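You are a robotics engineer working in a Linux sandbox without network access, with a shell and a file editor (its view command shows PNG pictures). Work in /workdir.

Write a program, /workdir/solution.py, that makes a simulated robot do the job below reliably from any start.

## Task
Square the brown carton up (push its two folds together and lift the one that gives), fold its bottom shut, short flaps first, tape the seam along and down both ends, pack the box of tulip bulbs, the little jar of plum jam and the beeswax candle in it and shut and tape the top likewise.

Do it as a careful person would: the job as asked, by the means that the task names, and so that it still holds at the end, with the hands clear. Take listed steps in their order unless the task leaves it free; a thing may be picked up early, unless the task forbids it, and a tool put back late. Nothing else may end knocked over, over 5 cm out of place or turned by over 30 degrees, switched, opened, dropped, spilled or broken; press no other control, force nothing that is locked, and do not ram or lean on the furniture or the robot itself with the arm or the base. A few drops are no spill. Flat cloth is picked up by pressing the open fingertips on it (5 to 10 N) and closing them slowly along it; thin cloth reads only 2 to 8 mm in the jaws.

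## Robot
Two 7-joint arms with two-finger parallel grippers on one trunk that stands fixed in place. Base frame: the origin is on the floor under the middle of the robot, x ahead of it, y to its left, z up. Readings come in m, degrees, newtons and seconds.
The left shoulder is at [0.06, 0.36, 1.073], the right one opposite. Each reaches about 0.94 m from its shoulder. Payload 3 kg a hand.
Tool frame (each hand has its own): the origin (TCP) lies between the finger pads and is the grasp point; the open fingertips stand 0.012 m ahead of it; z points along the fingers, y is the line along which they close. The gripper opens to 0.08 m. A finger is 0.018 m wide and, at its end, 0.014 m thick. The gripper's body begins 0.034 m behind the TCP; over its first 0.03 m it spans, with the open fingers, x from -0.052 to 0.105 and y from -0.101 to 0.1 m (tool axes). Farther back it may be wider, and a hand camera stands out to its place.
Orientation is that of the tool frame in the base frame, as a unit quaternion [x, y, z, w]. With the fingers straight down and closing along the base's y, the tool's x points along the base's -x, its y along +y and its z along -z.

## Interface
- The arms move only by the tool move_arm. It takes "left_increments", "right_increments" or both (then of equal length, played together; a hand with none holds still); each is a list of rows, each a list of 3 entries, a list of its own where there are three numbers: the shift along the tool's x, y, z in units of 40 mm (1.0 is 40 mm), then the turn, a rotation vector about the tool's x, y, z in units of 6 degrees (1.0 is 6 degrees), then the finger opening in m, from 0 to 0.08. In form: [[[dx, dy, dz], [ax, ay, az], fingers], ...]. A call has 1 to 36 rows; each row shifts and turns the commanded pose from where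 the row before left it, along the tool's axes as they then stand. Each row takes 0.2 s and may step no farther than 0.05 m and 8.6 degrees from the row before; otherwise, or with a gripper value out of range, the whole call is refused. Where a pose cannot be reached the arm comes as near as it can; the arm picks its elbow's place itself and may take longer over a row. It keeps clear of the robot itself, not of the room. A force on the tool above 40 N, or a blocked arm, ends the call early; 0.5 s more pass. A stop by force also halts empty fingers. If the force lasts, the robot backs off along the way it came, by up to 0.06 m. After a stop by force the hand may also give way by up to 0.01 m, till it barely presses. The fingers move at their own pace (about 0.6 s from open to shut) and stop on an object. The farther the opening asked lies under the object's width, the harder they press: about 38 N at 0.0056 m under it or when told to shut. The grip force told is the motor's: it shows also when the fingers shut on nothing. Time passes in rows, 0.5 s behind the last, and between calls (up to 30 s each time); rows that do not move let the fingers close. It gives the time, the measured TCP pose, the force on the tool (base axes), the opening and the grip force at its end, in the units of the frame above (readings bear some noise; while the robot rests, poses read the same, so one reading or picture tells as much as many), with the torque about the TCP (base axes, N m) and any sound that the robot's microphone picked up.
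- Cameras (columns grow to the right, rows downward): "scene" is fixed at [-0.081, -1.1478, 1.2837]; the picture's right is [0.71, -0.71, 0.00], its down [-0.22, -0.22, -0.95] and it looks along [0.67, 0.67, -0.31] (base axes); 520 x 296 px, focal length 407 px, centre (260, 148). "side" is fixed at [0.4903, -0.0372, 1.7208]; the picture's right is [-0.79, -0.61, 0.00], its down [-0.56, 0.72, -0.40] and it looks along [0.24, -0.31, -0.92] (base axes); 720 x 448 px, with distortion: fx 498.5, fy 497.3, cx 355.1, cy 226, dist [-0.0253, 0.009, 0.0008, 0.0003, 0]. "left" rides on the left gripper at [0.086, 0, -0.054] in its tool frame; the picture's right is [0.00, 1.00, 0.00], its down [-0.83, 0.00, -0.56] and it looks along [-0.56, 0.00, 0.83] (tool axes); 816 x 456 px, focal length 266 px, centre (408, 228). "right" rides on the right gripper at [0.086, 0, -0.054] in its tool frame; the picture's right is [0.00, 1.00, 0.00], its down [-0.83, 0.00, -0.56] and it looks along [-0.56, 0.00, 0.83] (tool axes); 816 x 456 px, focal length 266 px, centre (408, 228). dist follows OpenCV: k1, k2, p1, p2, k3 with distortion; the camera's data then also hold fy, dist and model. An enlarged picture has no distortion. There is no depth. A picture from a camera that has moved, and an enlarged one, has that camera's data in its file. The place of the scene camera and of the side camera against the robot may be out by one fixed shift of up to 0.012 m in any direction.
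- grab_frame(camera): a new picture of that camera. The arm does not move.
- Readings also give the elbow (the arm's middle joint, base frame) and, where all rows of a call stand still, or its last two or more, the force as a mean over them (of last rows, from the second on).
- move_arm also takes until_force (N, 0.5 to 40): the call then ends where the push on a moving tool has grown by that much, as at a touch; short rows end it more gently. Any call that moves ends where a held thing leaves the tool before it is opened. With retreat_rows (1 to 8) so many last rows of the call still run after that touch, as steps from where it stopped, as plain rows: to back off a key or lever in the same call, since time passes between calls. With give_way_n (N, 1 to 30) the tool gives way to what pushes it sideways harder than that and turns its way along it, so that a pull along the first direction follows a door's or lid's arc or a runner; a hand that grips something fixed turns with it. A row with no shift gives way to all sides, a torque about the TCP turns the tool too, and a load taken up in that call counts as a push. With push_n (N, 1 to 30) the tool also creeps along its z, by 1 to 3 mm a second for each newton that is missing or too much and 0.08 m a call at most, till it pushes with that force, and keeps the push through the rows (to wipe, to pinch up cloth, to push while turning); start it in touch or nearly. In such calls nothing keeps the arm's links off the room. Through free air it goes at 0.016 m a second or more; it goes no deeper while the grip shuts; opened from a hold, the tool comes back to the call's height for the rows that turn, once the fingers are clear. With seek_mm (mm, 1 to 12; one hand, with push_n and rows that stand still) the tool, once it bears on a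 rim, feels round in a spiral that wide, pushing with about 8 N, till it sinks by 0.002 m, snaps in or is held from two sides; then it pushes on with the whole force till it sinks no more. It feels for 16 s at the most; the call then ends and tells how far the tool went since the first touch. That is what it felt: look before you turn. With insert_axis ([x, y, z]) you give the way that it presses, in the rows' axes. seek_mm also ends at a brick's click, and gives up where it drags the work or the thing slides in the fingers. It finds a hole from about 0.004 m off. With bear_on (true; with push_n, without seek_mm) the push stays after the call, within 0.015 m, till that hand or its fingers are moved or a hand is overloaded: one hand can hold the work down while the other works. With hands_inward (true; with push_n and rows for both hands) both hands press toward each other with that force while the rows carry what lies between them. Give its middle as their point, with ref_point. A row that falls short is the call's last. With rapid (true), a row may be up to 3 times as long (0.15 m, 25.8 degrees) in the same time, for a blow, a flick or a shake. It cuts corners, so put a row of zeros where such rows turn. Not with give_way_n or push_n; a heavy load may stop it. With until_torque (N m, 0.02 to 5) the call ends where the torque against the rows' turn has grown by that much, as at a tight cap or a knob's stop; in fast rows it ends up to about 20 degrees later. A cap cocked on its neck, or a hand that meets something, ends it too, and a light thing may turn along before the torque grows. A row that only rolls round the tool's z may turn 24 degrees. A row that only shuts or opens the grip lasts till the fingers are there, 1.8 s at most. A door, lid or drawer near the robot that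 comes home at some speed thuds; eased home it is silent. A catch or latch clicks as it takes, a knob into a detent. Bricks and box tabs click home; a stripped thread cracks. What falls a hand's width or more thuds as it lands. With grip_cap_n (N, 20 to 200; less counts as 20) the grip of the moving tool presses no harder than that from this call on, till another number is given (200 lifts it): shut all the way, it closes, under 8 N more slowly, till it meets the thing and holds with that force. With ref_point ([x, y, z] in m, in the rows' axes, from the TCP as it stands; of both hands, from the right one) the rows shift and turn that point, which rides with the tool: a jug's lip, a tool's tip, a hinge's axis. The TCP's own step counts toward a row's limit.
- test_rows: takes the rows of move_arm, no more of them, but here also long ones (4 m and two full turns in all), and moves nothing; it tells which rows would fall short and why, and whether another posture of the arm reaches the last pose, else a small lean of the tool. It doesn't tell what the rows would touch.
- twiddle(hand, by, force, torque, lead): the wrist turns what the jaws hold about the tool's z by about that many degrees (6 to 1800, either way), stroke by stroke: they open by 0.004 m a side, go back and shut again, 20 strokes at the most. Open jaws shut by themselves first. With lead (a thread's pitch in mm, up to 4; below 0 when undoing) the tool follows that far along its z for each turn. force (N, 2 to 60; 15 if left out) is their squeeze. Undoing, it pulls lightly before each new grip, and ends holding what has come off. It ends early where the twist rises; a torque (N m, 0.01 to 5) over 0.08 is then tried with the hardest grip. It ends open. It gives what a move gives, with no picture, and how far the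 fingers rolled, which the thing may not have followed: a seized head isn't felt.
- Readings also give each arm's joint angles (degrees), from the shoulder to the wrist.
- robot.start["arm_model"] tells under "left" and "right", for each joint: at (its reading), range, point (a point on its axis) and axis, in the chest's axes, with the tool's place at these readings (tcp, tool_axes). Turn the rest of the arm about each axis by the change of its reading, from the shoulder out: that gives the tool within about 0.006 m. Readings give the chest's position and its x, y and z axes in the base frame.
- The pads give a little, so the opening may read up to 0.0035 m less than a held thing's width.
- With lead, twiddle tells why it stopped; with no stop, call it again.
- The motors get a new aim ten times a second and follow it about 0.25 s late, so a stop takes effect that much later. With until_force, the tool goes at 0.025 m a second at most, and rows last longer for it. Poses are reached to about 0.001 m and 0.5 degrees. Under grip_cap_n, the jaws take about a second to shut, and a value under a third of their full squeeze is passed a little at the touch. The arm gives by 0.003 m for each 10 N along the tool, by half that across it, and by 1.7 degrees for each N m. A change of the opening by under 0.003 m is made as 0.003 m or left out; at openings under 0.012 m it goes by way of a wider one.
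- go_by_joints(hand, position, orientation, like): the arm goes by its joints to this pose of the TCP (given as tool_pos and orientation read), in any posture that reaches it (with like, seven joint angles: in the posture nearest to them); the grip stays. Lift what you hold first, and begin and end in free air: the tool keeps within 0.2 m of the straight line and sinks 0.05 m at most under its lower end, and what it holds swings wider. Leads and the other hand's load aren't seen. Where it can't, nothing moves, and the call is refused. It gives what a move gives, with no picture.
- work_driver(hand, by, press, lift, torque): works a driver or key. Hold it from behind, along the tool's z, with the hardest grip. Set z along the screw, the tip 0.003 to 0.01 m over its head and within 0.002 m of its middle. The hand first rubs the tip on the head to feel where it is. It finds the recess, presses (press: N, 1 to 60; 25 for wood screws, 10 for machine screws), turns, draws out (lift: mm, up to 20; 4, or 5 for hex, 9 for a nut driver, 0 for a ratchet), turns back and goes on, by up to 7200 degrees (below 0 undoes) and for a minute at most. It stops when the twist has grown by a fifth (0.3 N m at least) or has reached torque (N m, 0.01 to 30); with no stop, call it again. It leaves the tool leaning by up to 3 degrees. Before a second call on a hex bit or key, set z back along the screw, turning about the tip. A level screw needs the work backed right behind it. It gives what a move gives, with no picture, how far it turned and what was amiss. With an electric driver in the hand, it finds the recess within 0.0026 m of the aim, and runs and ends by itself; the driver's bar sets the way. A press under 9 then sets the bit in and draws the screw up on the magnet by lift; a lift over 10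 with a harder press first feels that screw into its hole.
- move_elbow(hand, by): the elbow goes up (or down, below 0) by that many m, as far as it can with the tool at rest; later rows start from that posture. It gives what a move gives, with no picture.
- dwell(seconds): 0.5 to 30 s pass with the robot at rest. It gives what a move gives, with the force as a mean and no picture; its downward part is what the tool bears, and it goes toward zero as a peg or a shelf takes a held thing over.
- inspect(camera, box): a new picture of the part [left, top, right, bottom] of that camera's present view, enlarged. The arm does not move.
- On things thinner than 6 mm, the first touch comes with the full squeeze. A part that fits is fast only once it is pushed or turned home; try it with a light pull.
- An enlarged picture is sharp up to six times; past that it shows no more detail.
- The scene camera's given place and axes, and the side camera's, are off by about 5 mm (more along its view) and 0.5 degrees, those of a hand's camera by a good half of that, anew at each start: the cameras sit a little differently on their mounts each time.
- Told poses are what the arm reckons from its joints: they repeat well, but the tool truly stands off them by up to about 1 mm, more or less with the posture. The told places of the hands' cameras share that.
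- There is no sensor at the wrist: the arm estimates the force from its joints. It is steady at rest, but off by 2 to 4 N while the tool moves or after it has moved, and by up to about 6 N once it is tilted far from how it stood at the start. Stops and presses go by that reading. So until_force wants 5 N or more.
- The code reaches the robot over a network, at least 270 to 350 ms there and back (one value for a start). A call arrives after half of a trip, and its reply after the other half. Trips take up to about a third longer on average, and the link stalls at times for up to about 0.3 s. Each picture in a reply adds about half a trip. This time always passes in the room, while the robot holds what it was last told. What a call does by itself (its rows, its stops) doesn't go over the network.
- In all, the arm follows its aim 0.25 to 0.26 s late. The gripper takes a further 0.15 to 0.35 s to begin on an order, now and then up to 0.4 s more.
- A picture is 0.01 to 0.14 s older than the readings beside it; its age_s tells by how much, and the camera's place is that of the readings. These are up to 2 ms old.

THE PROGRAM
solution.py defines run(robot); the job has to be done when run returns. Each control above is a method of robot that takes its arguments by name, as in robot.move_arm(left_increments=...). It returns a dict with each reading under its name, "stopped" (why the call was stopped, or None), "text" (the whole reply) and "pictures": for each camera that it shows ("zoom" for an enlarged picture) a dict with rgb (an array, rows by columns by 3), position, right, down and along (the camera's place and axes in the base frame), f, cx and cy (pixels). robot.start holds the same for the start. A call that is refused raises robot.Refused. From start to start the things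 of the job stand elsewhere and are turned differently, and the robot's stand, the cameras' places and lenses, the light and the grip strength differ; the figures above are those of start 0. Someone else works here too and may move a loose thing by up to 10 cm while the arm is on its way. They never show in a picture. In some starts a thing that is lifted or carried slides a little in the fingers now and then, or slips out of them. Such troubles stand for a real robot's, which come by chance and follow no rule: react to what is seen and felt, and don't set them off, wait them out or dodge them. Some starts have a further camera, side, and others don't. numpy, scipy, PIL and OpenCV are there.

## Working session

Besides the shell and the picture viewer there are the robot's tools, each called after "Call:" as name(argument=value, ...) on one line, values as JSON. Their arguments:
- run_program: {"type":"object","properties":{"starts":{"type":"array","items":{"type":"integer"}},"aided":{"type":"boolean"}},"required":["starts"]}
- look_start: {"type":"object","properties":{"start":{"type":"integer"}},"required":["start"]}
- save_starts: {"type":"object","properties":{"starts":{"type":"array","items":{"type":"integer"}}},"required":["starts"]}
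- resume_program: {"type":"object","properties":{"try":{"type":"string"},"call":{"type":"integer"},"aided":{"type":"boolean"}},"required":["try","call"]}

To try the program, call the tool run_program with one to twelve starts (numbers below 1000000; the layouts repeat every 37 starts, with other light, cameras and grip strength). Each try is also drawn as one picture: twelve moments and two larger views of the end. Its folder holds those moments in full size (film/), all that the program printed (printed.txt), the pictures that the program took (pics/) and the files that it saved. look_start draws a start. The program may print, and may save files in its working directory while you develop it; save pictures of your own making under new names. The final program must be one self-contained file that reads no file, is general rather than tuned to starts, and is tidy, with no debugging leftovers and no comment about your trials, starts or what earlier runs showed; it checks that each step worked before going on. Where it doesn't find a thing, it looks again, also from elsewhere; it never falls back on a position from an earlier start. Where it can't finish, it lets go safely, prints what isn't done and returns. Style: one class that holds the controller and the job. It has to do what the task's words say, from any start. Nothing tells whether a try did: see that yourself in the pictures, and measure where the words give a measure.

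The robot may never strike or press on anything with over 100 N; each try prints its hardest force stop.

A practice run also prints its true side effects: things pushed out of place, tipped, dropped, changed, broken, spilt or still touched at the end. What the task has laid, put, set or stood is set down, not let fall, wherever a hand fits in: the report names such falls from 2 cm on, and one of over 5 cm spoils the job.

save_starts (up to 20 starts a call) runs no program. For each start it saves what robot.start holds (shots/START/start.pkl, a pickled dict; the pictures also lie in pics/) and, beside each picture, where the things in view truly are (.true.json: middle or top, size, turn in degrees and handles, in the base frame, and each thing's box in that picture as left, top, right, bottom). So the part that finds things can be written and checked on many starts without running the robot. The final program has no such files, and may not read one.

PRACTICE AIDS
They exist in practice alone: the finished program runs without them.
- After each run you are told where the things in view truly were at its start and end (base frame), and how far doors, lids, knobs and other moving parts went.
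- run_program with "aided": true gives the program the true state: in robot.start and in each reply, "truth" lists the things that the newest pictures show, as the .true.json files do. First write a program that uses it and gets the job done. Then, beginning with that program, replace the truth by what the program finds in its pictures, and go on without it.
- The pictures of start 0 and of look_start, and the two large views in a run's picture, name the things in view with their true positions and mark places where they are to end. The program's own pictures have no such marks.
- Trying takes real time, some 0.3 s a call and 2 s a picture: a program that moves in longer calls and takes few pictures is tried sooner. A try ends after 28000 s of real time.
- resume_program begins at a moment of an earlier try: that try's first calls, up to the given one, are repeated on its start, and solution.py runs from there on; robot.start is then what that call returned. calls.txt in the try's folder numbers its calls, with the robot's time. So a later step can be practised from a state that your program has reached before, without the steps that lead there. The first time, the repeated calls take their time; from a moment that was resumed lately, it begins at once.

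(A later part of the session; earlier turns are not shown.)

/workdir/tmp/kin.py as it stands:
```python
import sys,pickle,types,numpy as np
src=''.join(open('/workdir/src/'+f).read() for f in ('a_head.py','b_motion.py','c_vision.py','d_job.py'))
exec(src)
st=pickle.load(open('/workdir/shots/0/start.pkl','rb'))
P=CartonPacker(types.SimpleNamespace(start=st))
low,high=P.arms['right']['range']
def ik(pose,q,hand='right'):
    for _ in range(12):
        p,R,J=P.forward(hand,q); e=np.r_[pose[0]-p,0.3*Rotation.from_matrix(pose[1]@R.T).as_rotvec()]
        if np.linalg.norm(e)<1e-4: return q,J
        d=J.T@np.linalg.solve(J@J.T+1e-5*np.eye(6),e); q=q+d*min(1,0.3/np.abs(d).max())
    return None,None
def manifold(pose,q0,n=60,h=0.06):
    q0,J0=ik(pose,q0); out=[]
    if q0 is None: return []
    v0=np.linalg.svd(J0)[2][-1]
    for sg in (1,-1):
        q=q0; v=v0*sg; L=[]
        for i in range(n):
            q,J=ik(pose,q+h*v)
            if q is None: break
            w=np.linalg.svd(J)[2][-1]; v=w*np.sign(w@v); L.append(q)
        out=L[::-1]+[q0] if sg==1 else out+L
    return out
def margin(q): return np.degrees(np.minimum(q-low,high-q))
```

Call:
run_program(starts=[5,14,15,16,17,18], aided=true)

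```text
start 5: the program ran to its end; ended at 985 s after 397 calls; force stops 0; side effects: none; picture: runs/085_start5/film.png
truly, at the start (base frame, m): brown carton middle [0.691, -0.281, 0.772], turned -98.0 degrees; box of tulip bulbs middle [0.613, -0.105, 0.791], turned -45.0 degrees; brown carton inside top [0.649, -0.275, 0.843], turned -98.0 degrees; little jar of plum jam middle [0.685, -0.587, 0.804], turned -74.0 degrees; beeswax candle middle [0.753, -0.065, 0.797], turned -94.0 degrees; brown carton back bottom flap middle [0.589, -0.408, 0.781], turned to 0.0 degrees (shut 90.0, open 0.0); brown carton front bottom flap middle [0.608, -0.269, 0.772], turned to 0.0 degrees (shut 90.0, open 0.0); brown carton left bottom flap middle [0.616, -0.24, 0.778], turned to 0.0 degrees (shut 90.0, open 0.0); brown carton back wall middle [0.672, -0.419, 0.781], turned to 178.0 degrees (shut 90.0, open 0.0); brown carton left wall middle [0.695, -0.251, 0.778], turned to 2.0 degrees (shut 90.0, open 0.0); brown carton left top flap middle [0.774, -0.262, 0.778], turned to 0.0 degrees (shut 90.0, open 0.0); brown carton front top flap middle [0.774, -0.292, 0.772], turned to 0.0 degrees (shut 90.0, open 0.0); brown carton back top flap middle [0.755, -0.431, 0.781], turned to 0.0 degrees (shut 90.0, open 0.0); checked napkin middle [0.969, 0.016, 0.807], its own corners [[1.05, -0.079, 0.783], [0.895, 0.055, 0.775], [1.008, 0.097, 0.775], [1.03, 0.073, 0.775]], 23% lying open
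truly, at the end (base frame, m): brown carton middle [0.621, -0.199, 0.82], turned 164.0 degrees; box of tulip bulbs middle [0.682, -0.138, 0.798], turned -77.0 degrees; brown carton inside top [0.641, -0.13, 0.778], turned 164.0 degrees; little jar of plum jam middle [0.591, -0.084, 0.811], turned 66.0 degrees; beeswax candle middle [0.59, -0.145, 0.804], turned -117.0 degrees; brown carton front top flap middle [0.631, -0.164, 0.868], turned to 90.2 degrees (shut 90.0, open 0.0); brown carton left top flap middle [0.701, -0.149, 0.864], turned to 89.9 degrees (shut 90.0, open 0.0); brown carton right top flap middle [0.574, -0.109, 0.864], turned to 89.9 degrees (shut 90.0, open 0.0); teal tape gun middle [0.716, -0.729, 0.799], turned 2.0 degrees
truly, parts that move: brown carton back bottom flap turns from 90 (shut) to 0 (open) degrees: 0 at the start, -3.9 to 90.3 on the way, 90 at the end; brown carton front bottom flap turns from 90 (shut) to 0 (open) degrees: 0 at the start, 0 to 90.4 on the way, 90 at the end; brown carton left bottom flap turns from 90 (shut) to 0 (open) degrees: 0 at the start, 0 to 128.1 on the way, 89.7 at the end; brown carton back wall turns from 90 (shut) to 0 (open) degrees: 178 at the start, 45 to 178 on the way, 92.7 at the end; brown carton left wall turns from 90 (shut) to 0 (open) degrees: 2 at the start, 2 to 135 on the way, 87.3 at the end; brown carton left top flap turns from 90 (shut) to 0 (open) degrees: 0 at the start, -113.3 to 104.4 on the way, 89.9 at the end; brown carton front top flap turns from 90 (shut) to 0 (open) degrees: 0 at the start, -114.3 to 90.4 on the way, 90.2 at the end; brown carton back top flap turns from 90 (shut) to 0 (open) degrees: 0 at the start, -111.9 to 90.3 on the way, 90.2 at the end

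start 14: the program ran to its end; ended at 1284 s after 515 calls; force stops 0; side effects: none; picture: runs/085_start14/film.png
truly, at the start (base frame, m): brown carton middle [0.69, -0.23, 0.772], turned -90.0 degrees; box of tulip bulbs middle [0.638, 0.021, 0.791], turned 17.0 degrees; brown carton inside top [0.648, -0.23, 0.843], turned -90.0 degrees; little jar of plum jam middle [0.69, -0.545, 0.804], turned -90.0 degrees; beeswax candle middle [0.73, -0.05, 0.797], turned -90.0 degrees; brown carton back bottom flap middle [0.607, -0.37, 0.781], turned to 0.0 degrees (shut 90.0, open 0.0); brown carton right bottom flap middle [0.611, -0.4, 0.774], turned to -0.0 degrees (shut 90.0, open 0.0); brown carton front bottom flap middle [0.607, -0.23, 0.772], turned to 0.0 degrees (shut 90.0, open 0.0); brown carton left bottom flap middle [0.611, -0.2, 0.778], turned to 0.0 degrees (shut 90.0, open 0.0); brown carton back wall middle [0.69, -0.37, 0.781], turned to 178.0 degrees (shut 90.0, open 0.0); checked napkin middle [0.969, 0.066, 0.807], its own corners [[1.05, -0.029, 0.783], [0.895, 0.105, 0.775], [1.008, 0.147, 0.775], [1.03, 0.123, 0.775]], 23% lying open; brown carton left wall middle [0.69, -0.2, 0.778], turned to 2.0 degrees (shut 90.0, open 0.0)
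truly, at the end (base frame, m): brown carton middle [0.616, -0.197, 0.82], turned 165.0 degrees; box of tulip bulbs middle [0.68, -0.136, 0.798], turned 104.0 degrees; brown carton inside top [0.635, -0.128, 0.778], turned 165.0 degrees; little jar of plum jam middle [0.583, -0.085, 0.811], turned 52.0 degrees; beeswax candle middle [0.583, -0.144, 0.804], turned -171.0 degrees; brown carton left top flap middle [0.695, -0.146, 0.864], turned to 89.9 degrees (shut 90.0, open 0.0); brown carton left wall middle [0.73, -0.153, 0.82], turned to 87.2 degrees (shut 90.0, open 0.0); brown carton back top flap middle [0.638, -0.091, 0.868], turned to 90.2 degrees (shut 90.0, open 0.0); brown carton front top flap middle [0.626, -0.163, 0.868], turned to 90.2 degrees (shut 90.0, open 0.0); brown carton back wall middle [0.647, -0.057, 0.82], turned to 92.8 degrees (shut 90.0, open 0.0); brown carton left bottom flap middle [0.695, -0.146, 0.775], turned to 89.7 degrees (shut 90.0, open 0.0); brown carton right top flap middle [0.568, -0.109, 0.864], turned to 89.9 degrees (shut 90.0, open 0.0); brown carton back bottom flap middle [0.638, -0.091, 0.772], turned to 90.0 degrees (shut 90.0, open 0.0); brown carton front bottom flap middle [0.626, -0.163, 0.772], turned to 90.0 degrees (shut 90.0, open 0.0); brown carton right wall middle [0.533, -0.101, 0.82], turned to 87.2 degrees (shut 90.0, open 0.0); teal tape gun middle [0.934, -0.298, 0.797], turned -102.0 degrees
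truly, parts that move: brown carton back bottom flap turns from 90 (shut) to 0 (open) degrees: 0 at the start, -3.6 to 90.3 on the way, 90 at the end; brown carton right bottom flap turns from 90 (shut) to 0 (open) degrees: -0 at the start, -0 to 133.6 on the way, 89.7 at the end; brown carton front bottom flap turns from 90 (shut) to 0 (open) degrees: 0 at the start, -0.1 to 90.4 on the way, 90 at the end; brown carton left bottom flap turns from 90 (shut) to 0 (open) degrees: 0 at the start, 0 to 128.6 on the way, 89.7 at the end; brown carton back wall turns from 90 (shut) to 0 (open) degrees: 178 at the start, 45 to 178 on the way, 92.8 at the end; brown carton left wall turns from 90 (shut) to 0 (open) degrees: 2 at the start, 2 to 135 on the way, 87.2 at the end; brown carton back top flap turns from 90 (shut) to 0 (open) degrees: 0 at the start, -110.7 to 90.3 on the way, 90.2 at the end; brown carton left top flap turns from 90 (shut) to 0 (open) degrees: 0 at the start, -108.9 to 104 on the way, 89.9 at the end
Trying to clear the work area: stopped in row 5 (right hand): the held thing left the tool; the commanded pose is now the measured one
Trying to clear the work area: the fingers have lost their hold
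Trying to tape the top: stopped in row 17 (right hand): the held thing left the tool; the commanded pose is now the measured one
Trying to tape the top: it found no way there; nothing moved
Trying to tape the top: it found no way there; nothing moved
Trying to tape the top: it found no way there; nothing moved
Trying to tape the top: it found no way there; nothing moved
Trying to tape the top: it found no way there; nothing moved

start 15: the program ran to its end; ended at 1015 s after 396 calls; force stops 0; side effects: none; picture: runs/085_start15/film.png
truly, at the start (base frame, m): brown carton middle [0.69, -0.28, 0.772], turned -90.0 degrees; box of tulip bulbs middle [0.629, -0.051, 0.791], turned 131.0 degrees; brown carton inside top [0.648, -0.28, 0.843], turned -90.0 degrees; little jar of plum jam middle [0.69, -0.595, 0.804], turned -90.0 degrees; beeswax candle middle [0.73, -0.1, 0.797], turned -90.0 degrees; brown carton back bottom flap middle [0.607, -0.42, 0.781], turned to 0.0 degrees (shut 90.0, open 0.0); brown carton right bottom flap middle [0.611, -0.45, 0.774], turned to -0.0 degrees (shut 90.0, open 0.0); brown carton front bottom flap middle [0.607, -0.28, 0.772], turned to 0.0 degrees (shut 90.0, open 0.0); brown carton left bottom flap middle [0.611, -0.25, 0.778], turned to 0.0 degrees (shut 90.0, open 0.0); brown carton back wall middle [0.69, -0.42, 0.781], turned to 178.0 degrees (shut 90.0, open 0.0); brown carton left wall middle [0.69, -0.25, 0.778], turned to 2.0 degrees (shut 90.0, open 0.0); checked napkin middle [0.969, 0.016, 0.807], its own corners [[1.05, -0.079, 0.783], [0.895, 0.055, 0.775], [1.008, 0.097, 0.775], [1.03, 0.073, 0.775]], 23% lying open; brown carton right wall middle [0.69, -0.45, 0.774], turned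 to 2.0 degrees (shut 90.0, open 0.0); brown carton left top flap middle [0.77, -0.25, 0.778], turned to 0.0 degrees (shut 90.0, open 0.0); brown carton front top flap middle [0.774, -0.28, 0.772], turned to 0.0 degrees (shut 90.0, open 0.0); linen tray middle [0.99, 0.015, 0.781], turned -90.0 degrees
truly, at the end (base frame, m): brown carton middle [0.614, -0.198, 0.82], turned 164.0 degrees; box of tulip bulbs middle [0.677, -0.138, 0.798], turned 103.0 degrees; brown carton inside top [0.633, -0.129, 0.778], turned 164.0 degrees; little jar of plum jam middle [0.585, -0.082, 0.811], turned 51.0 degrees; beeswax candle middle [0.582, -0.146, 0.804], turned -172.0 degrees; brown carton front top flap middle [0.624, -0.164, 0.868], turned to 90.2 degrees (shut 90.0, open 0.0); brown carton left top flap middle [0.694, -0.147, 0.864], turned to 89.9 degrees (shut 90.0, open 0.0); brown carton right top flap middle [0.567, -0.109, 0.864], turned to 89.9 degrees (shut 90.0, open 0.0); teal tape gun middle [0.734, -0.726, 0.799], turned -1.0 degrees
truly, parts that move: brown carton back bottom flap turns from 90 (shut) to 0 (open) degrees: 0 at the start, -3.7 to 90.3 on the way, 90 at the end; brown carton right bottom flap turns from 90 (shut) to 0 (open) degrees: -0 at the start, -0 to 132.3 on the way, 89.7 at the end; brown carton front bottom flap turns from 90 (shut) to 0 (open) degrees: 0 at the start, -0.3 to 90.4 on the way, 90 at the end; brown carton left bottom flap turns from 90 (shut) to 0 (open) degrees: 0 at the start, 0 to 132.6 on the way, 89.7 at the end; brown carton back wall turns from 90 (shut) to 0 (open) degrees: 178 at the start, 45 to 178 on the way, 92.7 at the end; brown carton left wall turns from 90 (shut) to 0 (open) degrees: 2 at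 the start, 2 to 135 on the way, 87.3 at the end; brown carton right wall turns from 90 (shut) to 0 (open) degrees: 2 at the start, 2 to 135 on the way, 87.3 at the end; brown carton left top flap turns from 90 (shut) to 0 (open) degrees: 0 at the start, -109.6 to 102.8 on the way, 89.9 at the end

start 16: the program ran to its end; ended at 997 s after 397 calls; force stops 0; side effects: none; picture: runs/085_start16/film.png
truly, at the start (base frame, m): brown carton middle [0.701, -0.262, 0.772], turned -84.0 degrees; box of tulip bulbs middle [0.656, -0.054, 0.791], turned 2.0 degrees; brown carton inside top [0.659, -0.267, 0.843], turned -84.0 degrees; little jar of plum jam middle [0.675, -0.533, 0.804], turned -65.0 degrees; beeswax candle middle [0.76, -0.035, 0.797], turned -91.0 degrees; brown carton left bottom flap middle [0.618, -0.241, 0.778], turned to 0.0 degrees (shut 90.0, open 0.0); brown carton left wall middle [0.698, -0.232, 0.778], turned to 2.0 degrees (shut 90.0, open 0.0); brown carton front bottom flap middle [0.617, -0.271, 0.772], turned to 0.0 degrees (shut 90.0, open 0.0); brown carton back bottom flap middle [0.632, -0.41, 0.781], turned to 0.0 degrees (shut 90.0, open 0.0); brown carton left top flap middle [0.777, -0.224, 0.778], turned to 0.0 degrees (shut 90.0, open 0.0); brown carton right bottom flap middle [0.639, -0.44, 0.774], turned to -0.0 degrees (shut 90.0, open 0.0); brown carton front top flap middle [0.784, -0.254, 0.772], turned to 0.0 degrees (shut 90.0, open 0.0); brown carton back wall middle [0.715, -0.402, 0.781], turned to 178.0 degrees (shut 90.0, open 0.0)
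truly, at the end (base frame, m): brown carton middle [0.618, -0.202, 0.82], turned 163.0 degrees; box of tulip bulbs middle [0.684, -0.142, 0.798], turned 103.0 degrees; brown carton inside top [0.639, -0.133, 0.778], turned 163.0 degrees; little jar of plum jam middle [0.589, -0.086, 0.811], turned 105.0 degrees; beeswax candle middle [0.586, -0.147, 0.804], turned 35.0 degrees; brown carton front top flap middle [0.629, -0.167, 0.868], turned to 90.2 degrees (shut 90.0, open 0.0); brown carton left top flap middle [0.699, -0.153, 0.864], turned to 89.9 degrees (shut 90.0, open 0.0); brown carton right top flap middle [0.573, -0.111, 0.864], turned to 89.9 degrees (shut 90.0, open 0.0)
truly, parts that move: brown carton left bottom flap turns from 90 (shut) to 0 (open) degrees: 0 at the start, 0 to 130.4 on the way, 89.7 at the end; brown carton left wall turns from 90 (shut) to 0 (open) degrees: 2 at the start, 2 to 135 on the way, 87.2 at the end; brown carton front bottom flap turns from 90 (shut) to 0 (open) degrees: 0 at the start, -0.2 to 90.4 on the way, 90 at the end; brown carton back bottom flap turns from 90 (shut) to 0 (open) degrees: 0 at the start, -3.8 to 90.3 on the way, 90 at the end; brown carton left top flap turns from 90 (shut) to 0 (open) degrees: 0 at the start, -108.3 to 102.8 on the way, 89.9 at the end; brown carton right bottom flap turns from 90 (shut) to 0 (open) degrees: -0 at the start, -0 to 134.2 on the way, 89.7 at the end; brown carton front top flap turns from 90 (shut) to 0 (open) degrees: 0 at the start, -112.7 to 90.4 on the way, 90.2 at the end; brown carton back wall turns from 90 (shut) to 0 (open) degrees: 178 at the start, 45 to 178 on the way, 92.8 at the end

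start 17: the program ran to its end; ended at 1039 s after 408 calls; force stops 0; side effects: none; picture: runs/085_start17/film.png
truly, at the start (base frame, m): brown carton middle [0.72, -0.264, 0.772], turned -100.0 degrees; box of tulip bulbs middle [0.608, -0.027, 0.791], turned -128.0 degrees; brown carton inside top [0.678, -0.256, 0.843], turned -100.0 degrees; little jar of plum jam middle [0.657, -0.539, 0.804], turned -100.0 degrees; beeswax candle middle [0.74, -0.028, 0.797], turned -70.0 degrees; brown carton back bottom flap middle [0.612, -0.386, 0.781], turned to 0.0 degrees (shut 90.0, open 0.0); brown carton back wall middle [0.694, -0.401, 0.781], turned to 178.0 degrees (shut 90.0, open 0.0); brown carton left bottom flap middle [0.647, -0.22, 0.778], turned to 0.0 degrees (shut 90.0, open 0.0); brown carton front bottom flap middle [0.637, -0.248, 0.772], turned to 0.0 degrees (shut 90.0, open 0.0); brown carton back top flap middle [0.777, -0.416, 0.781], turned to 0.0 degrees (shut 90.0, open 0.0); brown carton left wall middle [0.725, -0.234, 0.778], turned to 2.0 degrees (shut 90.0, open 0.0)
truly, at the end (base frame, m): brown carton middle [0.614, -0.198, 0.82], turned 165.0 degrees; box of tulip bulbs middle [0.676, -0.136, 0.798], turned -77.0 degrees; brown carton inside top [0.633, -0.128, 0.778], turned 165.0 degrees; little jar of plum jam middle [0.584, -0.083, 0.811], turned 102.0 degrees; beeswax candle middle [0.58, -0.144, 0.804], turned -71.0 degrees; brown carton front top flap middle [0.623, -0.163, 0.868], turned to 90.2 degrees (shut 90.0, open 0.0); teal tape gun middle [0.721, -0.686, 0.799], turned 7.0 degrees; brown carton left top flap middle [0.693, -0.146, 0.864], turned to 89.9 degrees (shut 90.0, open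 0.0); brown carton right top flap middle [0.566, -0.109, 0.864], turned to 89.9 degrees (shut 90.0, open 0.0)
truly, parts that move: brown carton back bottom flap turns from 90 (shut) to 0 (open) degrees: 0 at the start, -3.7 to 90.3 on the way, 90 at the end; brown carton back wall turns from 90 (shut) to 0 (open) degrees: 178 at the start, 45 to 178 on the way, 92.7 at the end; brown carton left bottom flap turns from 90 (shut) to 0 (open) degrees: 0 at the start, 0 to 130.1 on the way, 89.7 at the end; brown carton front bottom flap turns from 90 (shut) to 0 (open) degrees: 0 at the start, -0.5 to 90.4 on the way, 90 at the end; brown carton back top flap turns from 90 (shut) to 0 (open) degrees: 0 at the start, -111.6 to 90.3 on the way, 90.2 at the end; brown carton left wall turns from 90 (shut) to 0 (open) degrees: 2 at the start, 2 to 135 on the way, 87.3 at the end; brown carton left top flap turns from 90 (shut) to 0 (open) degrees: 0 at the start, -109.4 to 101.2 on the way, 89.9 at the end; brown carton front top flap turns from 90 (shut) to 0 (open) degrees: 0 at the start, -113.2 to 90.4 on the way, 90.2 at the end

start 18: the program ran to its end; ended at 1096 s after 429 calls; force stops 0; side effects: none; picture: runs/085_start18/film.png
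truly, at the start (base frame, m): brown carton middle [0.712, -0.255, 0.772], turned -66.0 degrees; box of tulip bulbs middle [0.636, -0.048, 0.791], turned 138.0 degrees; brown carton inside top [0.674, -0.272, 0.843], turned -66.0 degrees; little jar of plum jam middle [0.697, -0.549, 0.804], turned -109.0 degrees; beeswax candle middle [0.763, -0.042, 0.797], turned -104.0 degrees; brown carton back bottom flap middle [0.694, -0.417, 0.781], turned to 0.0 degrees (shut 90.0, open 0.0); brown carton front bottom flap middle [0.636, -0.289, 0.772], turned to 0.0 degrees (shut 90.0, open 0.0); brown carton right bottom flap middle [0.71, -0.443, 0.774], turned to -0.0 degrees (shut 90.0, open 0.0); brown carton left bottom flap middle [0.627, -0.26, 0.778], turned to 0.0 degrees (shut 90.0, open 0.0); brown carton back wall middle [0.77, -0.382, 0.781], turned to 178.0 degrees (shut 90.0, open 0.0); brown carton right wall middle [0.782, -0.41, 0.774], turned to 2.0 degrees (shut 90.0, open 0.0); brown carton left wall middle [0.699, -0.227, 0.778], turned to 2.0 degrees (shut 90.0, open 0.0); brown carton left top flap middle [0.772, -0.194, 0.778], turned to 0.0 degrees (shut 90.0, open 0.0); brown carton back top flap middle [0.846, -0.347, 0.781], turned to 0.0 degrees (shut 90.0, open 0.0)
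truly, at the end (base frame, m): brown carton middle [0.616, -0.204, 0.82], turned 163.0 degrees; box of tulip bulbs middle [0.681, -0.145, 0.798], turned 102.0 degrees; brown carton inside top [0.638, -0.135, 0.778], turned 163.0 degrees; little jar of plum jam middle [0.589, -0.089, 0.811], turned 30.0 degrees; beeswax candle middle [0.584, -0.151, 0.804], turned -4.0 degrees; brown carton front top flap middle [0.627, -0.17, 0.868], turned to 90.2 degrees (shut 90.0, open 0.0); brown carton left top flap middle [0.697, -0.156, 0.864], turned to 89.9 degrees (shut 90.0, open 0.0); brown carton right top flap middle [0.572, -0.113, 0.864], turned to 89.9 degrees (shut 90.0, open 0.0)
truly, parts that move: brown carton back bottom flap turns from 90 (shut) to 0 (open) degrees: 0 at the start, -3.5 to 90.3 on the way, 90 at the end; brown carton front bottom flap turns from 90 (shut) to 0 (open) degrees: 0 at the start, -0.1 to 90.4 on the way, 90 at the end; brown carton right bottom flap turns from 90 (shut) to 0 (open) degrees: -0 at the start, -0 to 128.4 on the way, 89.7 at the end; brown carton left bottom flap turns from 90 (shut) to 0 (open) degrees: 0 at the start, 0 to 134.7 on the way, 89.7 at the end; brown carton back wall turns from 90 (shut) to 0 (open) degrees: 178 at the start, 45 to 178 on the way, 92.7 at the end; brown carton right wall turns from 90 (shut) to 0 (open) degrees: 2 at the start, 2 to 135 on the way, 87.3 at the end; brown carton left wall turns from 90 (shut) to 0 (open) degrees: 2 at the start, 2 to 135 on the way, 87.3 at the end; brown carton left top flap turns from 90 (shut) to 0 (open) degrees: 0 at the start, -106.7 to 99.7 on the way, 89.9 at the end
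Trying to pack the box of tulip bulbs: stopped in row 5 (right hand): the held thing left the tool; the commanded pose is now the measured one
Trying to pack the box of tulip bulbs: the fingers have lost their hold
```

```bash
cd /workdir; grep -c " BAD" runs/085*/log.txt; grep " BAD" runs/085*/log.txt | cut -c1-170 | head -30; ./lc 085_start14 "=== stage 15" 70 200
```

```text
runs/085_start14/log.txt:15
runs/085_start15/log.txt:3
runs/085_start16/log.txt:1
runs/085_start17/log.txt:3
runs/085_start18/log.txt:0
runs/085_start5/log.txt:3
runs/085_start14/log.txt:SEE carton True best0 q0.50 L3647 (632 -127) -14.9 w92 [87 73 90 73] ERR(0.6 0.0) -0.1 w-0.1 [-2 -17 0 -17] BAD cpu0.7
runs/085_start14/log.txt:SEE tape gun NONE BAD cpu5.9
runs/085_start14/log.txt:SEE tape gun (951 -312) 189.1 tip0 e0.25 t0.19 ERR(17.3 -13.9) -68.9 tilt176 BAD cpu6.1
runs/085_start14/log.txt:SEE carton True best0 q0.50 L3742 (631 -127) -14.9 w92 [85 73 88 74] ERR(-0.1 0.0) -0.1 w-0.1 [-5 -17 -2 -16] BAD cpu0.6
runs/085_start14/log.txt:SEE tape gun NONE BAD cpu5.8
runs/085_start14/log.txt:SEE tape gun (951 -312) -172.5 tip0 e0.25 t0.20 ERR(17.4 -14.4) -70.5 tilt176 BAD cpu6.0
runs/085_start14/log.txt:SEE carton True best0 q0.47 L3872 (632 -127) -14.9 w92 [83 73 85 74] ERR(0.3 -0.1) -0.1 w-0.2 [-7 -17 -4 -16] BAD cpu0.6
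runs/085_start14/log.txt:SEE tape gun NONE BAD cpu6.3
runs/085_start14/log.txt:SEE tape gun (952 -314) -175.3 tip0 e0.26 t0.17 ERR(18.3 -16.4) -73.3 tilt176 BAD cpu6.0
runs/085_start14/log.txt:SEE carton True best0 q0.48 L3791 (632 -127) -14.7 w92 [84 73 90 74] ERR(0.7 -0.1) 0.0 w0.0 [-6 -17 1 -16] BAD cpu0.6
runs/085_start14/log.txt:SEE tape gun NONE BAD cpu5.8
runs/085_start14/log.txt:SEE tape gun (945 -302) 207.8 tip0 e0.25 t0.23 ERR(10.6 -4.2) -50.2 tilt176 BAD cpu6.3
runs/085_start14/log.txt:SEE carton True best0 q0.49 L3693 (632 -128) -14.8 w92 [86 73 87 74] ERR(0.2 -0.7) -0.0 w-0.3 [-4 -17 -3 -16] BAD cpu0.6
runs/085_start14/log.txt:SEE tape gun NONE BAD cpu5.6
runs/085_start14/log.txt:SEE tape gun (944 -301) -151.0 tip0 e0.24 t0.21 ERR(9.8 -3.4) -49.0 tilt176 BAD cpu5.7
runs/085_start15/log.txt:SEE carton True best0 q0.41 L4082 (629 -129) -16.2 w93 [75 35 87 42] ERR(0.6 -1.1) -0.3 w0.3 [-14 -1 -1 -1] BAD cpu0.8
runs/085_start15/log.txt:SEE carton True best0 q0.48 L3079 (630 -128) -16.0 w92 [74 37 87 44] ERR(1.5 -0.5) -0.0 w-0.2 [-14 0 -1 0] BAD cpu0.1
runs/085_start15/log.txt:SEE carton True best0 q0.28 L4595 (630 -128) -15.4 w92 [67 89 81 89] ERR(0.2 -0.4) -0.0 w0.2 [-23 -2 -9 -1] BAD cpu0.2
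runs/085_start16/log.txt:SEE carton True best0 q0.32 L5097 (627 -138) -15.0 w87 [83 84 64 89] ERR(1.2 0.4) 0.4 w-0.7 [-6 -6 -26 -2] BAD cpu0.3
runs/085_start17/log.txt:SEE beeswax candle (748 -25) 0.0 tip0 e0.51 t0.51 ERR(8.0 2.6) 0.0 tilt0 BAD cpu0.4
runs/085_start17/log.txt:SEE carton True best0 q0.31 L5226 (625 -137) -16.5 w88 [74 87 79 89] ERR(0.9 0.9) -0.6 w0.3 [-15 -3 -11 -1] BAD cpu0.3
runs/085_start17/log.txt:SEE carton True best0 q0.32 L4601 (631 -127) -15.3 w93 [72 89 83 89] ERR(1.0 0.8) -0.3 w-0.1 [-18 -1 -7 -1] BAD cpu0.2
runs/085_start5/log.txt:SEE tape gun (719 -732) 1.1 tip0 e0.42 t0.71 ERR(6.9 -1.6) -0.9 tilt0 BAD cpu5.7
runs/085_start5/log.txt:SEE carton True best0 q0.32 L5248 (624 -136) -16.4 w88 [77 87 83 85] ERR(0.2 -0.4) -0.1 w0.2 [-13 -4 -7 -6] BAD cpu0.3
runs/085_start5/log.txt:SEE carton True best0 q0.37 L4243 (638 -129) -16.2 w93 [78 90 90 86] ERR(0.3 -0.2) -0.2 w0.5 [-12 -1 0 -4] BAD cpu0.2
runs/085_start14 09:39
=== stage 15 tape the top call 333 real 1009
#334 t839 travel>swing |R p(693 -691 959) F(-1 0 1) g58.9
SEE tape gun (731 -675) 0.0 tip0 e0.56 t0.78 ERR(0.5 0.2) 0.0 tilt0
#336 t845 pick>reach_for |R p(692 -691 850) F(-0 -1 1) g58.9
SEE tape gun (729 -673) -0.0 tip0 e0.38 t0.72 ERR(-1.3 1.5) -0.0 tilt0
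#338 t853 pick>reach_for |R p(692 -693 801) F(1 0 3) g58.9
#339 t856 pick>grip |R p(692 -693 801) F(1 0 3) g26.0
#340 t858 lay_tape>pick |R p(706 -692 802) F(-0 -1 1) g26.0
#341 t859 pick>grip |R p(706 -692 802) F(-0 -0 0) g22.0
#342 t861 lay_tape>pick |R p(706 -693 886) F(1 -0 -4) g22.0 HELD(-28 17 11)t0 G30 T(0.05 0.46 -0.17)
#343 t863 lay_tape>rise |R p(706 -693 1071) F(1 -0 -2) g22.0 HELD(-28 17 11)t0 G30 T(-0.08 0.31 -0.26)
#344 t867 travel>swing |L p(566 -110 1018) F(0 -0 1) g79.9 HELD(-27 17 12)t0 G30 T(-0.11 0.38 -0.22)
SEE carton True best0 q0.53 L2994 (631 -127) -15.2 w92 [90 37 87 44] ERR(0.6 0.1) -0.0 w0.1 [1 1 -1 0]
#346 t870 lay_tape>hold_longs |L p(564 -109 952) F(1 -0 0) g79.9 HELD(-27 16 12)t0 G30 T(-0.10 0.37 -0.05)
#347 t874 lay_tape>hold_longs |L p(566 -110 884) F(-1 -0 10) g40.6 HELD(-27 17 11)t0 G30 T(0.00 0.44 -0.06)
#348 t882 travel>swing |R p(866 -192 1064) F(-1 -1 -3) g22.0 HELD(-27 18 12)t90 G30 T(-0.06 -0.24 -0.12)
#354 t885 start_tape>roll |R p(868 -190 1024) F(-0 -1 -2) g22.0 HELD(-27 18 11)t90 G30 T(-0.20 -0.28 -0.20)
#355 t888 start_tape>press_roller |R p(867 -190 942) F(-2 -0 -2) g22.0 HELD(-27 17 11)t90 G30 T(-0.31 -0.25 -0.31)
#356 t890 press_roller>roll |R p(869 -191 942) F(-2 0 -2) g22.0 HELD(-27 18 11)t90 G30 T(-0.30 -0.14 -0.28)
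#357 t892 press_roller>roll |R p(864 -190 942) F(-1 -0 -3) g22.0 HELD(-27 18 11)t90 G30 T(0.01 -0.10 -0.23)
#358 t894 press_roller>roll |R p(860 -189 942) F(-1 0 -3) g22.0 HELD(-27 18 12)t90 G30 T(-0.12 0.03 -0.20)
#359 t896 press_roller>roll |R p(859 -189 943) F(4 -0 -2) g22.0 TXT heard: rip HELD(-27 17 11)t90 G30 T(-0.15 -0.25 -0.61)
#360 t898 press_roller>roll |R p(858 -189 943) F(5 -0 -2) g22.0 HELD(-28 18 10)t90 G30 T(-0.15 -0.27 -0.76)
#361 t901 press_roller>roll |R p(857 -189 943) F(6 -0 -2) g22.1 HELD(-27 18 11)t90 G30 T(-0.17 -0.28 -0.81)
#362 t905 start_tape>roll |R p(852 -187 1011) F(-2 1 -4) g22.0 TXT heard: snap, rip, rip HELD(-27 18 11)t90 G30 T(-0.10 0.01 -0.29)
#363 t909 start_tape>press_roller |R p(741 -156 1062) F(0 -1 -3) g22.0 TXT heard: rip HELD(-28 18 12)t90 G30 T(0.12 0.02 -0.04)
#364 t911 press_roller>roll |R p(741 -156 1062) F(0 -1 -3) g22.0 HELD(-28 18 11)t90 G29 T(0.12 0.02 -0.04)
#365 t913 press_roller>roll |R p(741 -156 1057) F(0 -1 -2) g22.0 HELD(-28 18 11)t90 G30 T(0.36 -0.15 -0.07)
#366 t915 press_roller>roll |R p(741 -156 1055) F(-1 0 0) g22.0 HELD(-28 18 11)t90 G30 T(0.16 -0.17 0.01)
#367 t918 press_roller>roll |R p(740 -156 1055) F(-0 0 6) g22.0 HELD(-27 18 11)t90 G30 T(0.17 -0.22 0.00)
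#368 t920 start_tape>roll |R p(712 -149 1052) F(1 -1 6) g22.0 TXT heard: rip, rip HELD(-27 17 11)t90 G30 T(0.33 0.01 0.05)
#369 t922 tape>lay_tape |L p(546 -103 948) F(1 -2 1) g38.4 HELD(-27 18 11)t90 G30 T(0.30 -0.01 0.06)
#370 t924 tape>lay_tape |L p(586 41 948) F(1 0 0) g38.4 HELD(-27 18 11)t90 G30 T(0.20 -0.07 0.10)
#371 t927 travel>swing |L p(665 4 948) F(-0 0 0) g79.7 HELD(-27 17 11)t90 G30 T(0.23 -0.29 0.08)
#372 t929 tape>lay_tape |L p(648 -65 896) F(1 1 1) g79.7 HELD(-27 17 11)t90 G30 T(0.32 -0.23 0.14)
#373 t931 tape>lay_tape |L p(647 -64 885) F(-3 3 12) g79.2 HELD(-27 17 11)t90 G30 T(0.27 -0.21 0.09)
#374 t939 end_tape>roll |R p(485 -86 1045) F(1 -1 3) g21.8 TXT heard: rip, rip, rip, rip HELD(-27 17 11)t90 G30 T(0.29 0.07 -0.38)
#376 t947 end_tape>roll |R p(400 -63 995) F(2 -0 -1) g22.0 HELD(-27 17 12)t90 G30 T(0.41 0.10 0.08)
#377 t953 end_tape>roll |R p(360 -52 937) F(1 -1 -1) g22.0 HELD(-28 18 12)t90 G30 T(0.55 0.37 0.06)
#378 t954 end_tape>press_roller |R p(360 -52 927) F(1 -0 -1) g22.0 HELD(-28 18 12)t90 G30 T(0.47 0.22 0.10)
#379 t956 press_roller>roll |R p(359 -53 926) F(1 0 -1) g22.0 HELD(-28 17 12)t90 G30 T(0.46 0.25 0.12)
#380 t959 press_roller>roll |R p(364 -54 926) F(-0 0 -2) g22.0 HELD(-28 18 11)t90 G30 T(0.56 0.07 -0.11)
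#381 t961 press_roller>roll |R p(366 -56 926) F(-2 1 -2) g22.0 TXT heard: rip HELD(-28 17 11)t90 G31 T(0.69 0.25 0.21)
#382 t963 press_roller>roll |R p(368 -55 926) F(-6 1 -2) g22.0 TXT heard: rip HELD(-28 18 12)t90 G30 T(0.62 0.26 0.32)
#383 t965 press_roller>roll |R p(368 -55 925) F(-6 1 -1) g22.0 HELD(-28 17 12)t90 G30 T(0.65 0.26 0.36)
#384 t968 end_tape>roll |R p(368 -56 891) F(-5 2 -1) g22.1 TXT heard: rip, snap, rip HELD(-28 17 12)t90 G30 T(0.75 0.33 0.39)
#385 t972 end_tape>roll |R p(445 -77 973) F(-4 -0 -3) g22.3 TXT heard: rip, rip, snap HELD(-28 17 12)t90 G30 T(0.40 -0.22 0.29)
#386 t974 end_tape>roll |R p(401 -65 973) F(2 -0 -2) g22.3 HELD(-27 17 12)t90 G30 T(0.42 0.21 -0.01)
#387 t976 end_tape>roll |R p(391 -61 1105) F(1 0 -3) g22.3 HELD(-28 17 11)t90 G30 T(0.40 0.12 -0.08)
#388 t978 lay_tape>leave_carton |L p(700 127 999) F(0 0 0) g79.7 HELD(-27 18 12)t90 G30 T(0.40 0.09 -0.03)
#389 t981 lay_tape>leave_carton |R p(650 -132 1172) F(-0 -1 -2) g22.1 HELD(-28 18 12)t90 G30 T(0.26 -0.27 -0.09)
#390 t982 lay_tape>leave_carton
#391 t984 leave_carton>by_joints GOBY [  9.   1.   0. 118.  86.  59.  60.] [-13.4, 1.6, 22.7, 118.1, 85.8, 59.0, 60.3]
#392 t989 travel>swing |R p(730 -489 1073) F(-0 0 0) g0.0 STOP row 17 held thing left the tool  heard: thud HELD(-22 62 376)t175 G24 T(-0.07 0.15 -0.09)
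FAILED (see printed) [-18.1, 33.8, 37.8, 93.0, 13.9, 60.3, -97.2] [-23.1, 16.4, 7.1, 102.7, 38.2, 50.5, -2.6]
#394 t990 let_go>let_go |L p(704 140 1020) F(0 0 0) g79.7 |R p(720 -499 1094) F(1 0 0) g40.0
JUMP teal tape gun [0.924, -0.305, 0.801] -78.0 [0.934, -0.298, 0.797] -102.0 176
#395 t992 let_go>rise |L p(704 140 1070) F(0 -1 -1) g79.7
#396 t996 travel>swing |L p(664 -1 1038) F(0 -1 1) g79.7 |R p(597 -252 1038) F(0 -2 2) g79.9
SEE carton True best0 q0.50 L3647 (632 -127) -14.9 w92 [87 73 90 73] ERR(0.6 0.0) -0.1 w-0.1 [-2 -17 0 -17] BAD
#399 t1000 survey>rise |L p(664 -1 1070) F(0 -0 0) g79.7 |R p(597 -251 1069) F(0 -1 1) g79.9
#400 t1004 travel>swing |L p(549 -29 1100) F(-0 -1 1) g79.7 |R p(550 -520 1099) F(-0 1 -0) g79.9
SEE tape gun NONE BAD
#403 t1013 travel>swing |L p(621 100 1101) F(1 -1 1) g79.7 |R p(620 -640 1100) F(-1 0 -0) g79.9
SEE tape gun (951 -312) 189.1 tip0 e0.25 t0.19 ERR(17.3 -13.9) -68.9 tilt176 BAD
#406 t1023 travel>swing |L p(450 299 1099) F(1 -1 -0) g79.7
#407 t1027 travel>swing |L p(666 -1 1038) F(0 -2 0) g79.7 |R p(600 -252 1036) F(2 -1 1) g79.9
SEE carton True best0 q0.40 L3707 (632 -127) -14.8 w92 [84 85 91 81] ERR(0.8 -0.2) 0.0 w-0.3 [-6 -6 1 -9]
#410 t1033 travel>swing |L p(450 300 1101) F(0 0 1) g79.7
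#411 t1037 travel>swing |R p(768 -163 968) F(-0 -2 2) g79.9
```

View /workdir/runs/085_start14/film.png

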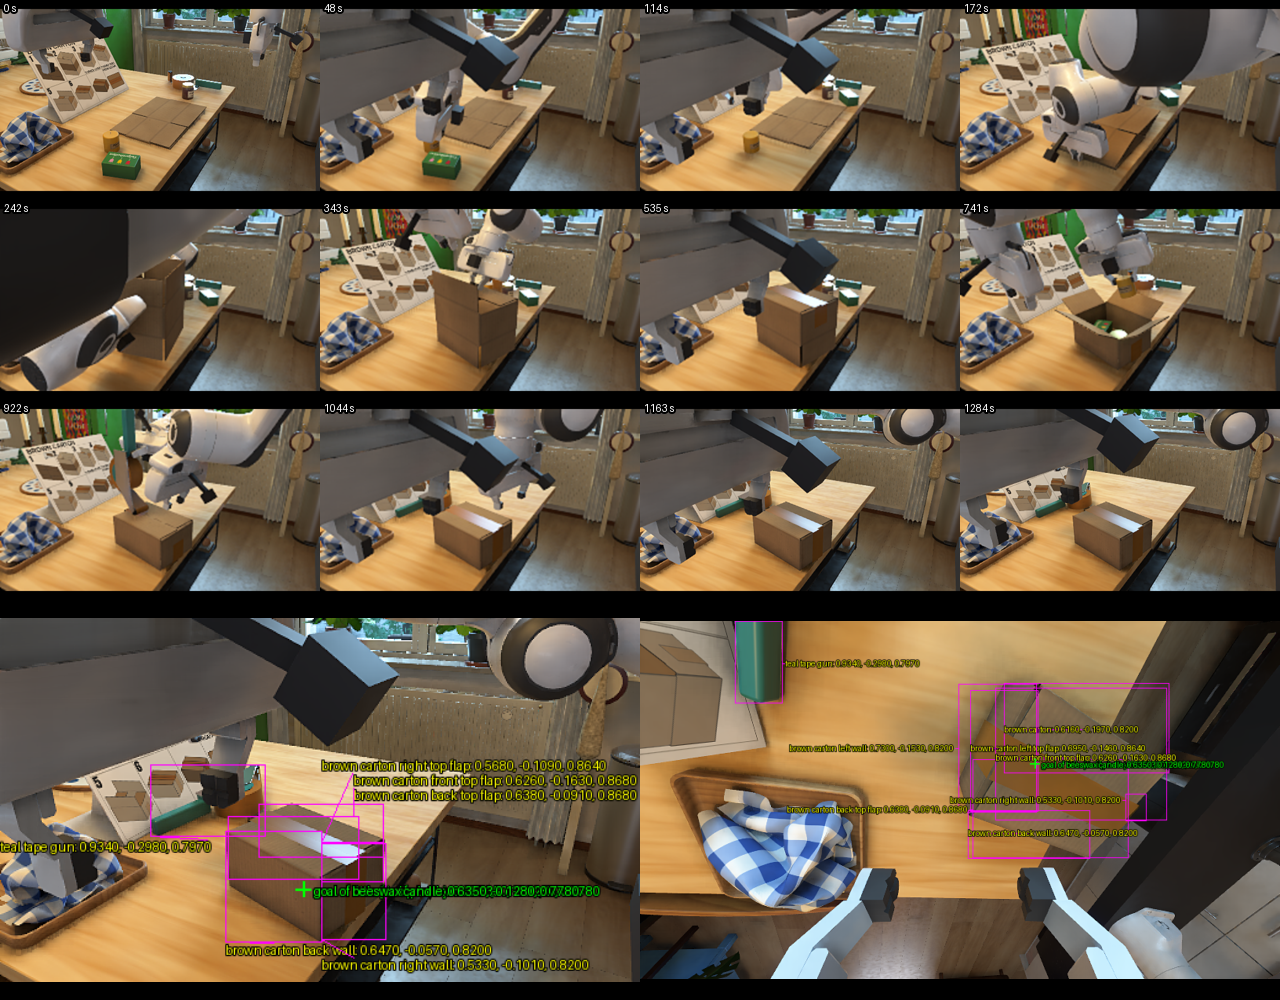

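```bash
cd /workdir && ./fl 085_start18 2 2 220; ./lc 085_start18 "STOP row 5" 16 190;  ./lc 085_start14 "STOP row 5" 12 190; grep -h "left the tool" runs/0[5-9]*/log.txt | grep -v "bend_square" | sed 's/ >> .*//;s/; the commanded.*TXT//;s/h([-0-9 ]*)//' | cut -c1-200 | tail -24; cat vis/kin.py
```

```text
== runs/085_start18 === end 428 G:G40
#237 t620 pick>grip |R p(605 -510 807) F(-1 1 1) g51.0
#238 t622 pack>pick |R p(604 -511 890) F(-2 -1 1) g27.4 STOP row 5 (right hand): the held thing left the toole HELD(-37 -0 92)t0 G0 T(-0.26 -0.04 0.01)
FAILED (see printed) [5.9, 14.7, 13.0, 109.8, 7.8, 53.7, -79.5] [11.8, 30.9, -28.8, 105.1, 9.1, 68.9, -21.1]
--
#243 t632 stand_down>set_down |R p(605 -511 837) F(1 -1 1) g0.0 HELD(-16 0 43)t0 G31 T(-0.10 0.12 -0.11)
#244 t634 stand_down>set_down |R p(606 -510 826) F(-1 0 -0) g0.0 STOP row 5 (right hand): the force on the tool changed by as much as was asked; the  HELD(-12 -1 33)t0 G31 T(-0.03 0.12 -0.04)
FAILED (see printed) [-3.3, -28.9, 10.7, 142.7, 5.8, 65.9, 3.8] [9.7, 37.4, -25.8, 105.0, 10.9, 62.6, -21.6]
runs/085_start18 09:40
#238 t622 pack>pick |R p(604 -511 890) F(-2 -1 1) g27.4 STOP row 5 held thing left the toolHELD(-37 -0 92)t0 G0 T(-0.26 -0.04 0.01)
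FAILED (see printed) [5.9, 14.7, 13.0, 109.8, 7.8, 53.7, -79.5] [11.8, 30.9, -28.8, 105.1, 9.1, 68.9, -21.1]
#240 t624 let_go>rise |L p(641 146 1070) F(1 -1 -2) g79.5 |R p(604 -510 1070) F(2 1 -2) g0.0 HELD(-104 -1 259)t0 G31 T(0.08 0.26 -0.06)
#241 t628 travel>swing |L p(449 300 1101) F(1 -0 -0) g79.5 HELD(-104 -1 259)t0 G31 T(0.13 0.14 -0.02)
#242 t630 travel>swing |R p(606 -510 892) F(1 1 -0) g0.0 HELD(-36 -1 94)t0 G31 T(0.15 0.19 -0.03)
#243 t632 stand_down>set_down |R p(605 -511 837) F(1 -1 1) g0.0 HELD(-16 0 43)t0 G31 T(-0.10 0.12 -0.11)
#244 t634 stand_down>set_down |R p(606 -510 826) F(-1 0 -0) g0.0 STOP row 5 touch HELD(-12 -1 33)t0 G31 T(-0.03 0.12 -0.04)
FAILED (see printed) [-3.3, -28.9, 10.7, 142.7, 5.8, 65.9, 3.8] [9.7, 37.4, -25.8, 105.0, 10.9, 62.6, -21.6]
#246 t636 let_go>let_go |L p(449 300 1125) F(-0 1 -3) g79.5 |R p(614 -510 849) F(1 0 -1) g40.0
#247 t638 let_go>rise |R p(615 -511 1069) F(0 1 -1) g40.0
#248 t642 travel>swing |L p(633 16 1038) F(1 -0 -1) g79.5 |R p(618 -245 1039) F(0 2 -1) g79.9
SEE carton True best0 q0.62 L5929 (625 -113) -3.4 w93 [-55 -58 -59 -59] ERR(0.1 -0.5) -0.3 w0.4 [0 1 1 -0]
#251 t646 survey>rise |L p(633 16 1071) F(-2 -1 -1) g79.5 |R p(619 -244 1070) F(-1 -1 -1) g79.9
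#252 t650 travel>swing |L p(551 -30 1100) F(-0 -0 0) g79.5 |R p(550 -520 1099) F(-1 1 -3) g79.9
SEE tape gun (785 -681) 0.8 tip0 e0.51 t0.50 ERR(3.2 -1.3) -0.2 tilt0
SEE box of tulip bulbs (606 -512) 2.0 tip0 e0.63 t0.32 ERR(1.3 -0.9) 0.0 tilt0
runs/085_start14 09:40
#14 t37 put_aside>pick |R p(639 22 886) F(2 0 0) g32.9 STOP row 5 held thing left the toolHELD(-12 -1 94)t0 G0 T(-0.18 0.21 0.00)
FAILED (see printed) [15.1, -28.5, -5.6, 142.6, -3.0, 65.9, 11.6] [24.3, 42.2, 11.2, 83.1, -6.1, 63.1, 19.3]
#16 t39 let_go>rise |R p(639 21 1071) F(0 -2 -0) g0.0 HELD(-37 -1 277)t0 G0 T(-0.22 -0.08 0.22)
#17 t40 travel>swing |L p(450 300 1100) F(0 -0 0) g79.9 HELD(-38 -0 277)t0 G0 T(-0.17 -0.09 0.27)
#18 t48 travel>swing |R p(636 21 889) F(1 -1 1) g0.0 HELD(-13 1 97)t0 G0 T(0.25 0.10 -0.09)
#19 t50 stand_down>set_down |R p(636 21 834) F(1 -1 2) g0.0 HELD(-4 1 42)t0 G0 T(0.27 -0.10 -0.03)
#20 t52 stand_down>set_down |R p(635 20 825) F(0 -1 3) g0.0 STOP row 5 touch HELD(-2 1 34)t0 G0 T(0.26 -0.07 -0.03)
FAILED (see printed) [15.1, -28.3, -5.6, 142.5, -3.0, 65.9, 11.6] [5.3, 46.1, 31.8, 98.1, -39.8, 39.0, -138.5]
#22 t53 let_go>let_go |L p(450 300 1125) F(1 -0 0) g79.9 |R p(632 20 849) F(0 -1 -1) g40.0
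#23 t55 let_go>rise |R p(632 18 1070) F(0 -2 -0) g40.0
#24 t62 travel>swing |L p(550 -30 1100) F(0 0 0) g79.9 |R p(554 -521 1098) F(-0 -0 1) g79.9
SEE tape gun (731 -674) 0.4 tip0 e0.42 t0.52 ERR(0.3 1.2) 0.4 tilt0
#248 t609 take_gun>rise |R p(698 -685 938) F(1 -1 -0) g0.0 STOP row 4 (right hand): the held thing left the tool; the commanded pose is now the
FAILED stopped in row 4 (right hand): the held thing left the tool; the commanded pose is now the measured one [15.8, 42.2, 23.1, 64.1, -15.6, 76.3, -74.2] [-38.9, 38.4, 15.3, 83.7, -10.9, 59.4, -27.2
#355 t793 travel>swing |R p(710 -741 1020) F(1 0 -0) g0.0 STOP row 27 (right hand): the held thing left the tool heard: thud HELD(-9 -15 229)t13 G30 T(0.03 0.32 -0.25)
FAILED stopped in row 27 (right hand): the held thing left the tool; the commanded pose is now the measured one [-9.4, 39.5, 42.8, 91.7, 7.4, 52.7, -87.0] [-35.8, 31.6, 4.9, 85.8, 9.0, 47.9, -37.3]
#317 t702 tape>rise |R p(711 -684 999) F(1 -1 2) g0.0 STOP row 4 (right hand): the held thing left the tool heard: thud HELD(41 -77 197)t0 G30 T(-0.28 0.19 -0.00)
FAILED stopped in row 4 (right hand): the held thing left the tool; the commanded pose is now the measured one [9.5, 36.0, 31.5, 76.7, -18.6, 72.6, -66.8] [-53.6, 31.5, 30.1, 94.7, -7.8, 42.6, -29.4]
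#27 t61 make_room>pick |R p(729 -49 884) F(0 1 1) g37.4 STOP row 5 (right hand): the held thing left the tool; the commanded pose is now the HELD(-10 0 87)t0 G0 T(-0.07 0.14 0.08)
#363 t800 lay_tape>rise |R p(704 -692 1008) F(0 1 0) g0.0 STOP row 4 (right hand): the held thing left the tool; the commanded pose is now the HELD(31 -82 209)t0 G32 T(-0.05 -0.04 0.15)
#334 t826 lay_tape>pick |R p(708 -692 878) F(1 -0 1) g0.0 STOP row 5 (right hand): the held thing left the tool; the commanded pose is now the HELD(-6 8 84)t0 G32 T(-0.04 0.02 0.19)
#360 t883 travel>swing |R p(798 -540 1067) F(-0 -0 1) g0.0 STOP row 11 (right hand): the held thing left the tool heard: thud HELD(58 -53 276)t90 G32 T(-0.14 0.05 -0.23)
#14 t37 put_aside>pick |R p(639 22 886) F(2 0 0) g32.9 STOP row 5 (right hand): the held thing left the tool; the commanded pose is now the HELD(-12 -1 94)t0 G0 T(-0.18 0.21 0.00)
#392 t989 travel>swing |R p(730 -489 1073) F(-0 0 0) g0.0 STOP row 17 (right hand): the held thing left the tool heard: thud HELD(-22 62 376)t175 G24 T(-0.07 0.15 -0.09)
#238 t622 pack>pick |R p(604 -511 890) F(-2 -1 1) g27.4 STOP row 5 (right hand): the held thing left the tool; the commanded pose is now the HELD(-37 -0 92)t0 G0 T(-0.26 -0.04 0.01)
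from off import *
class R0:
    Refused=RuntimeError
    def __init__(s,n): s.start=pickle.load(open('/workdir/shots/%d/start.pkl'%n,'rb'))
def bot(n): return S.CartonPacker(R0(n))
```

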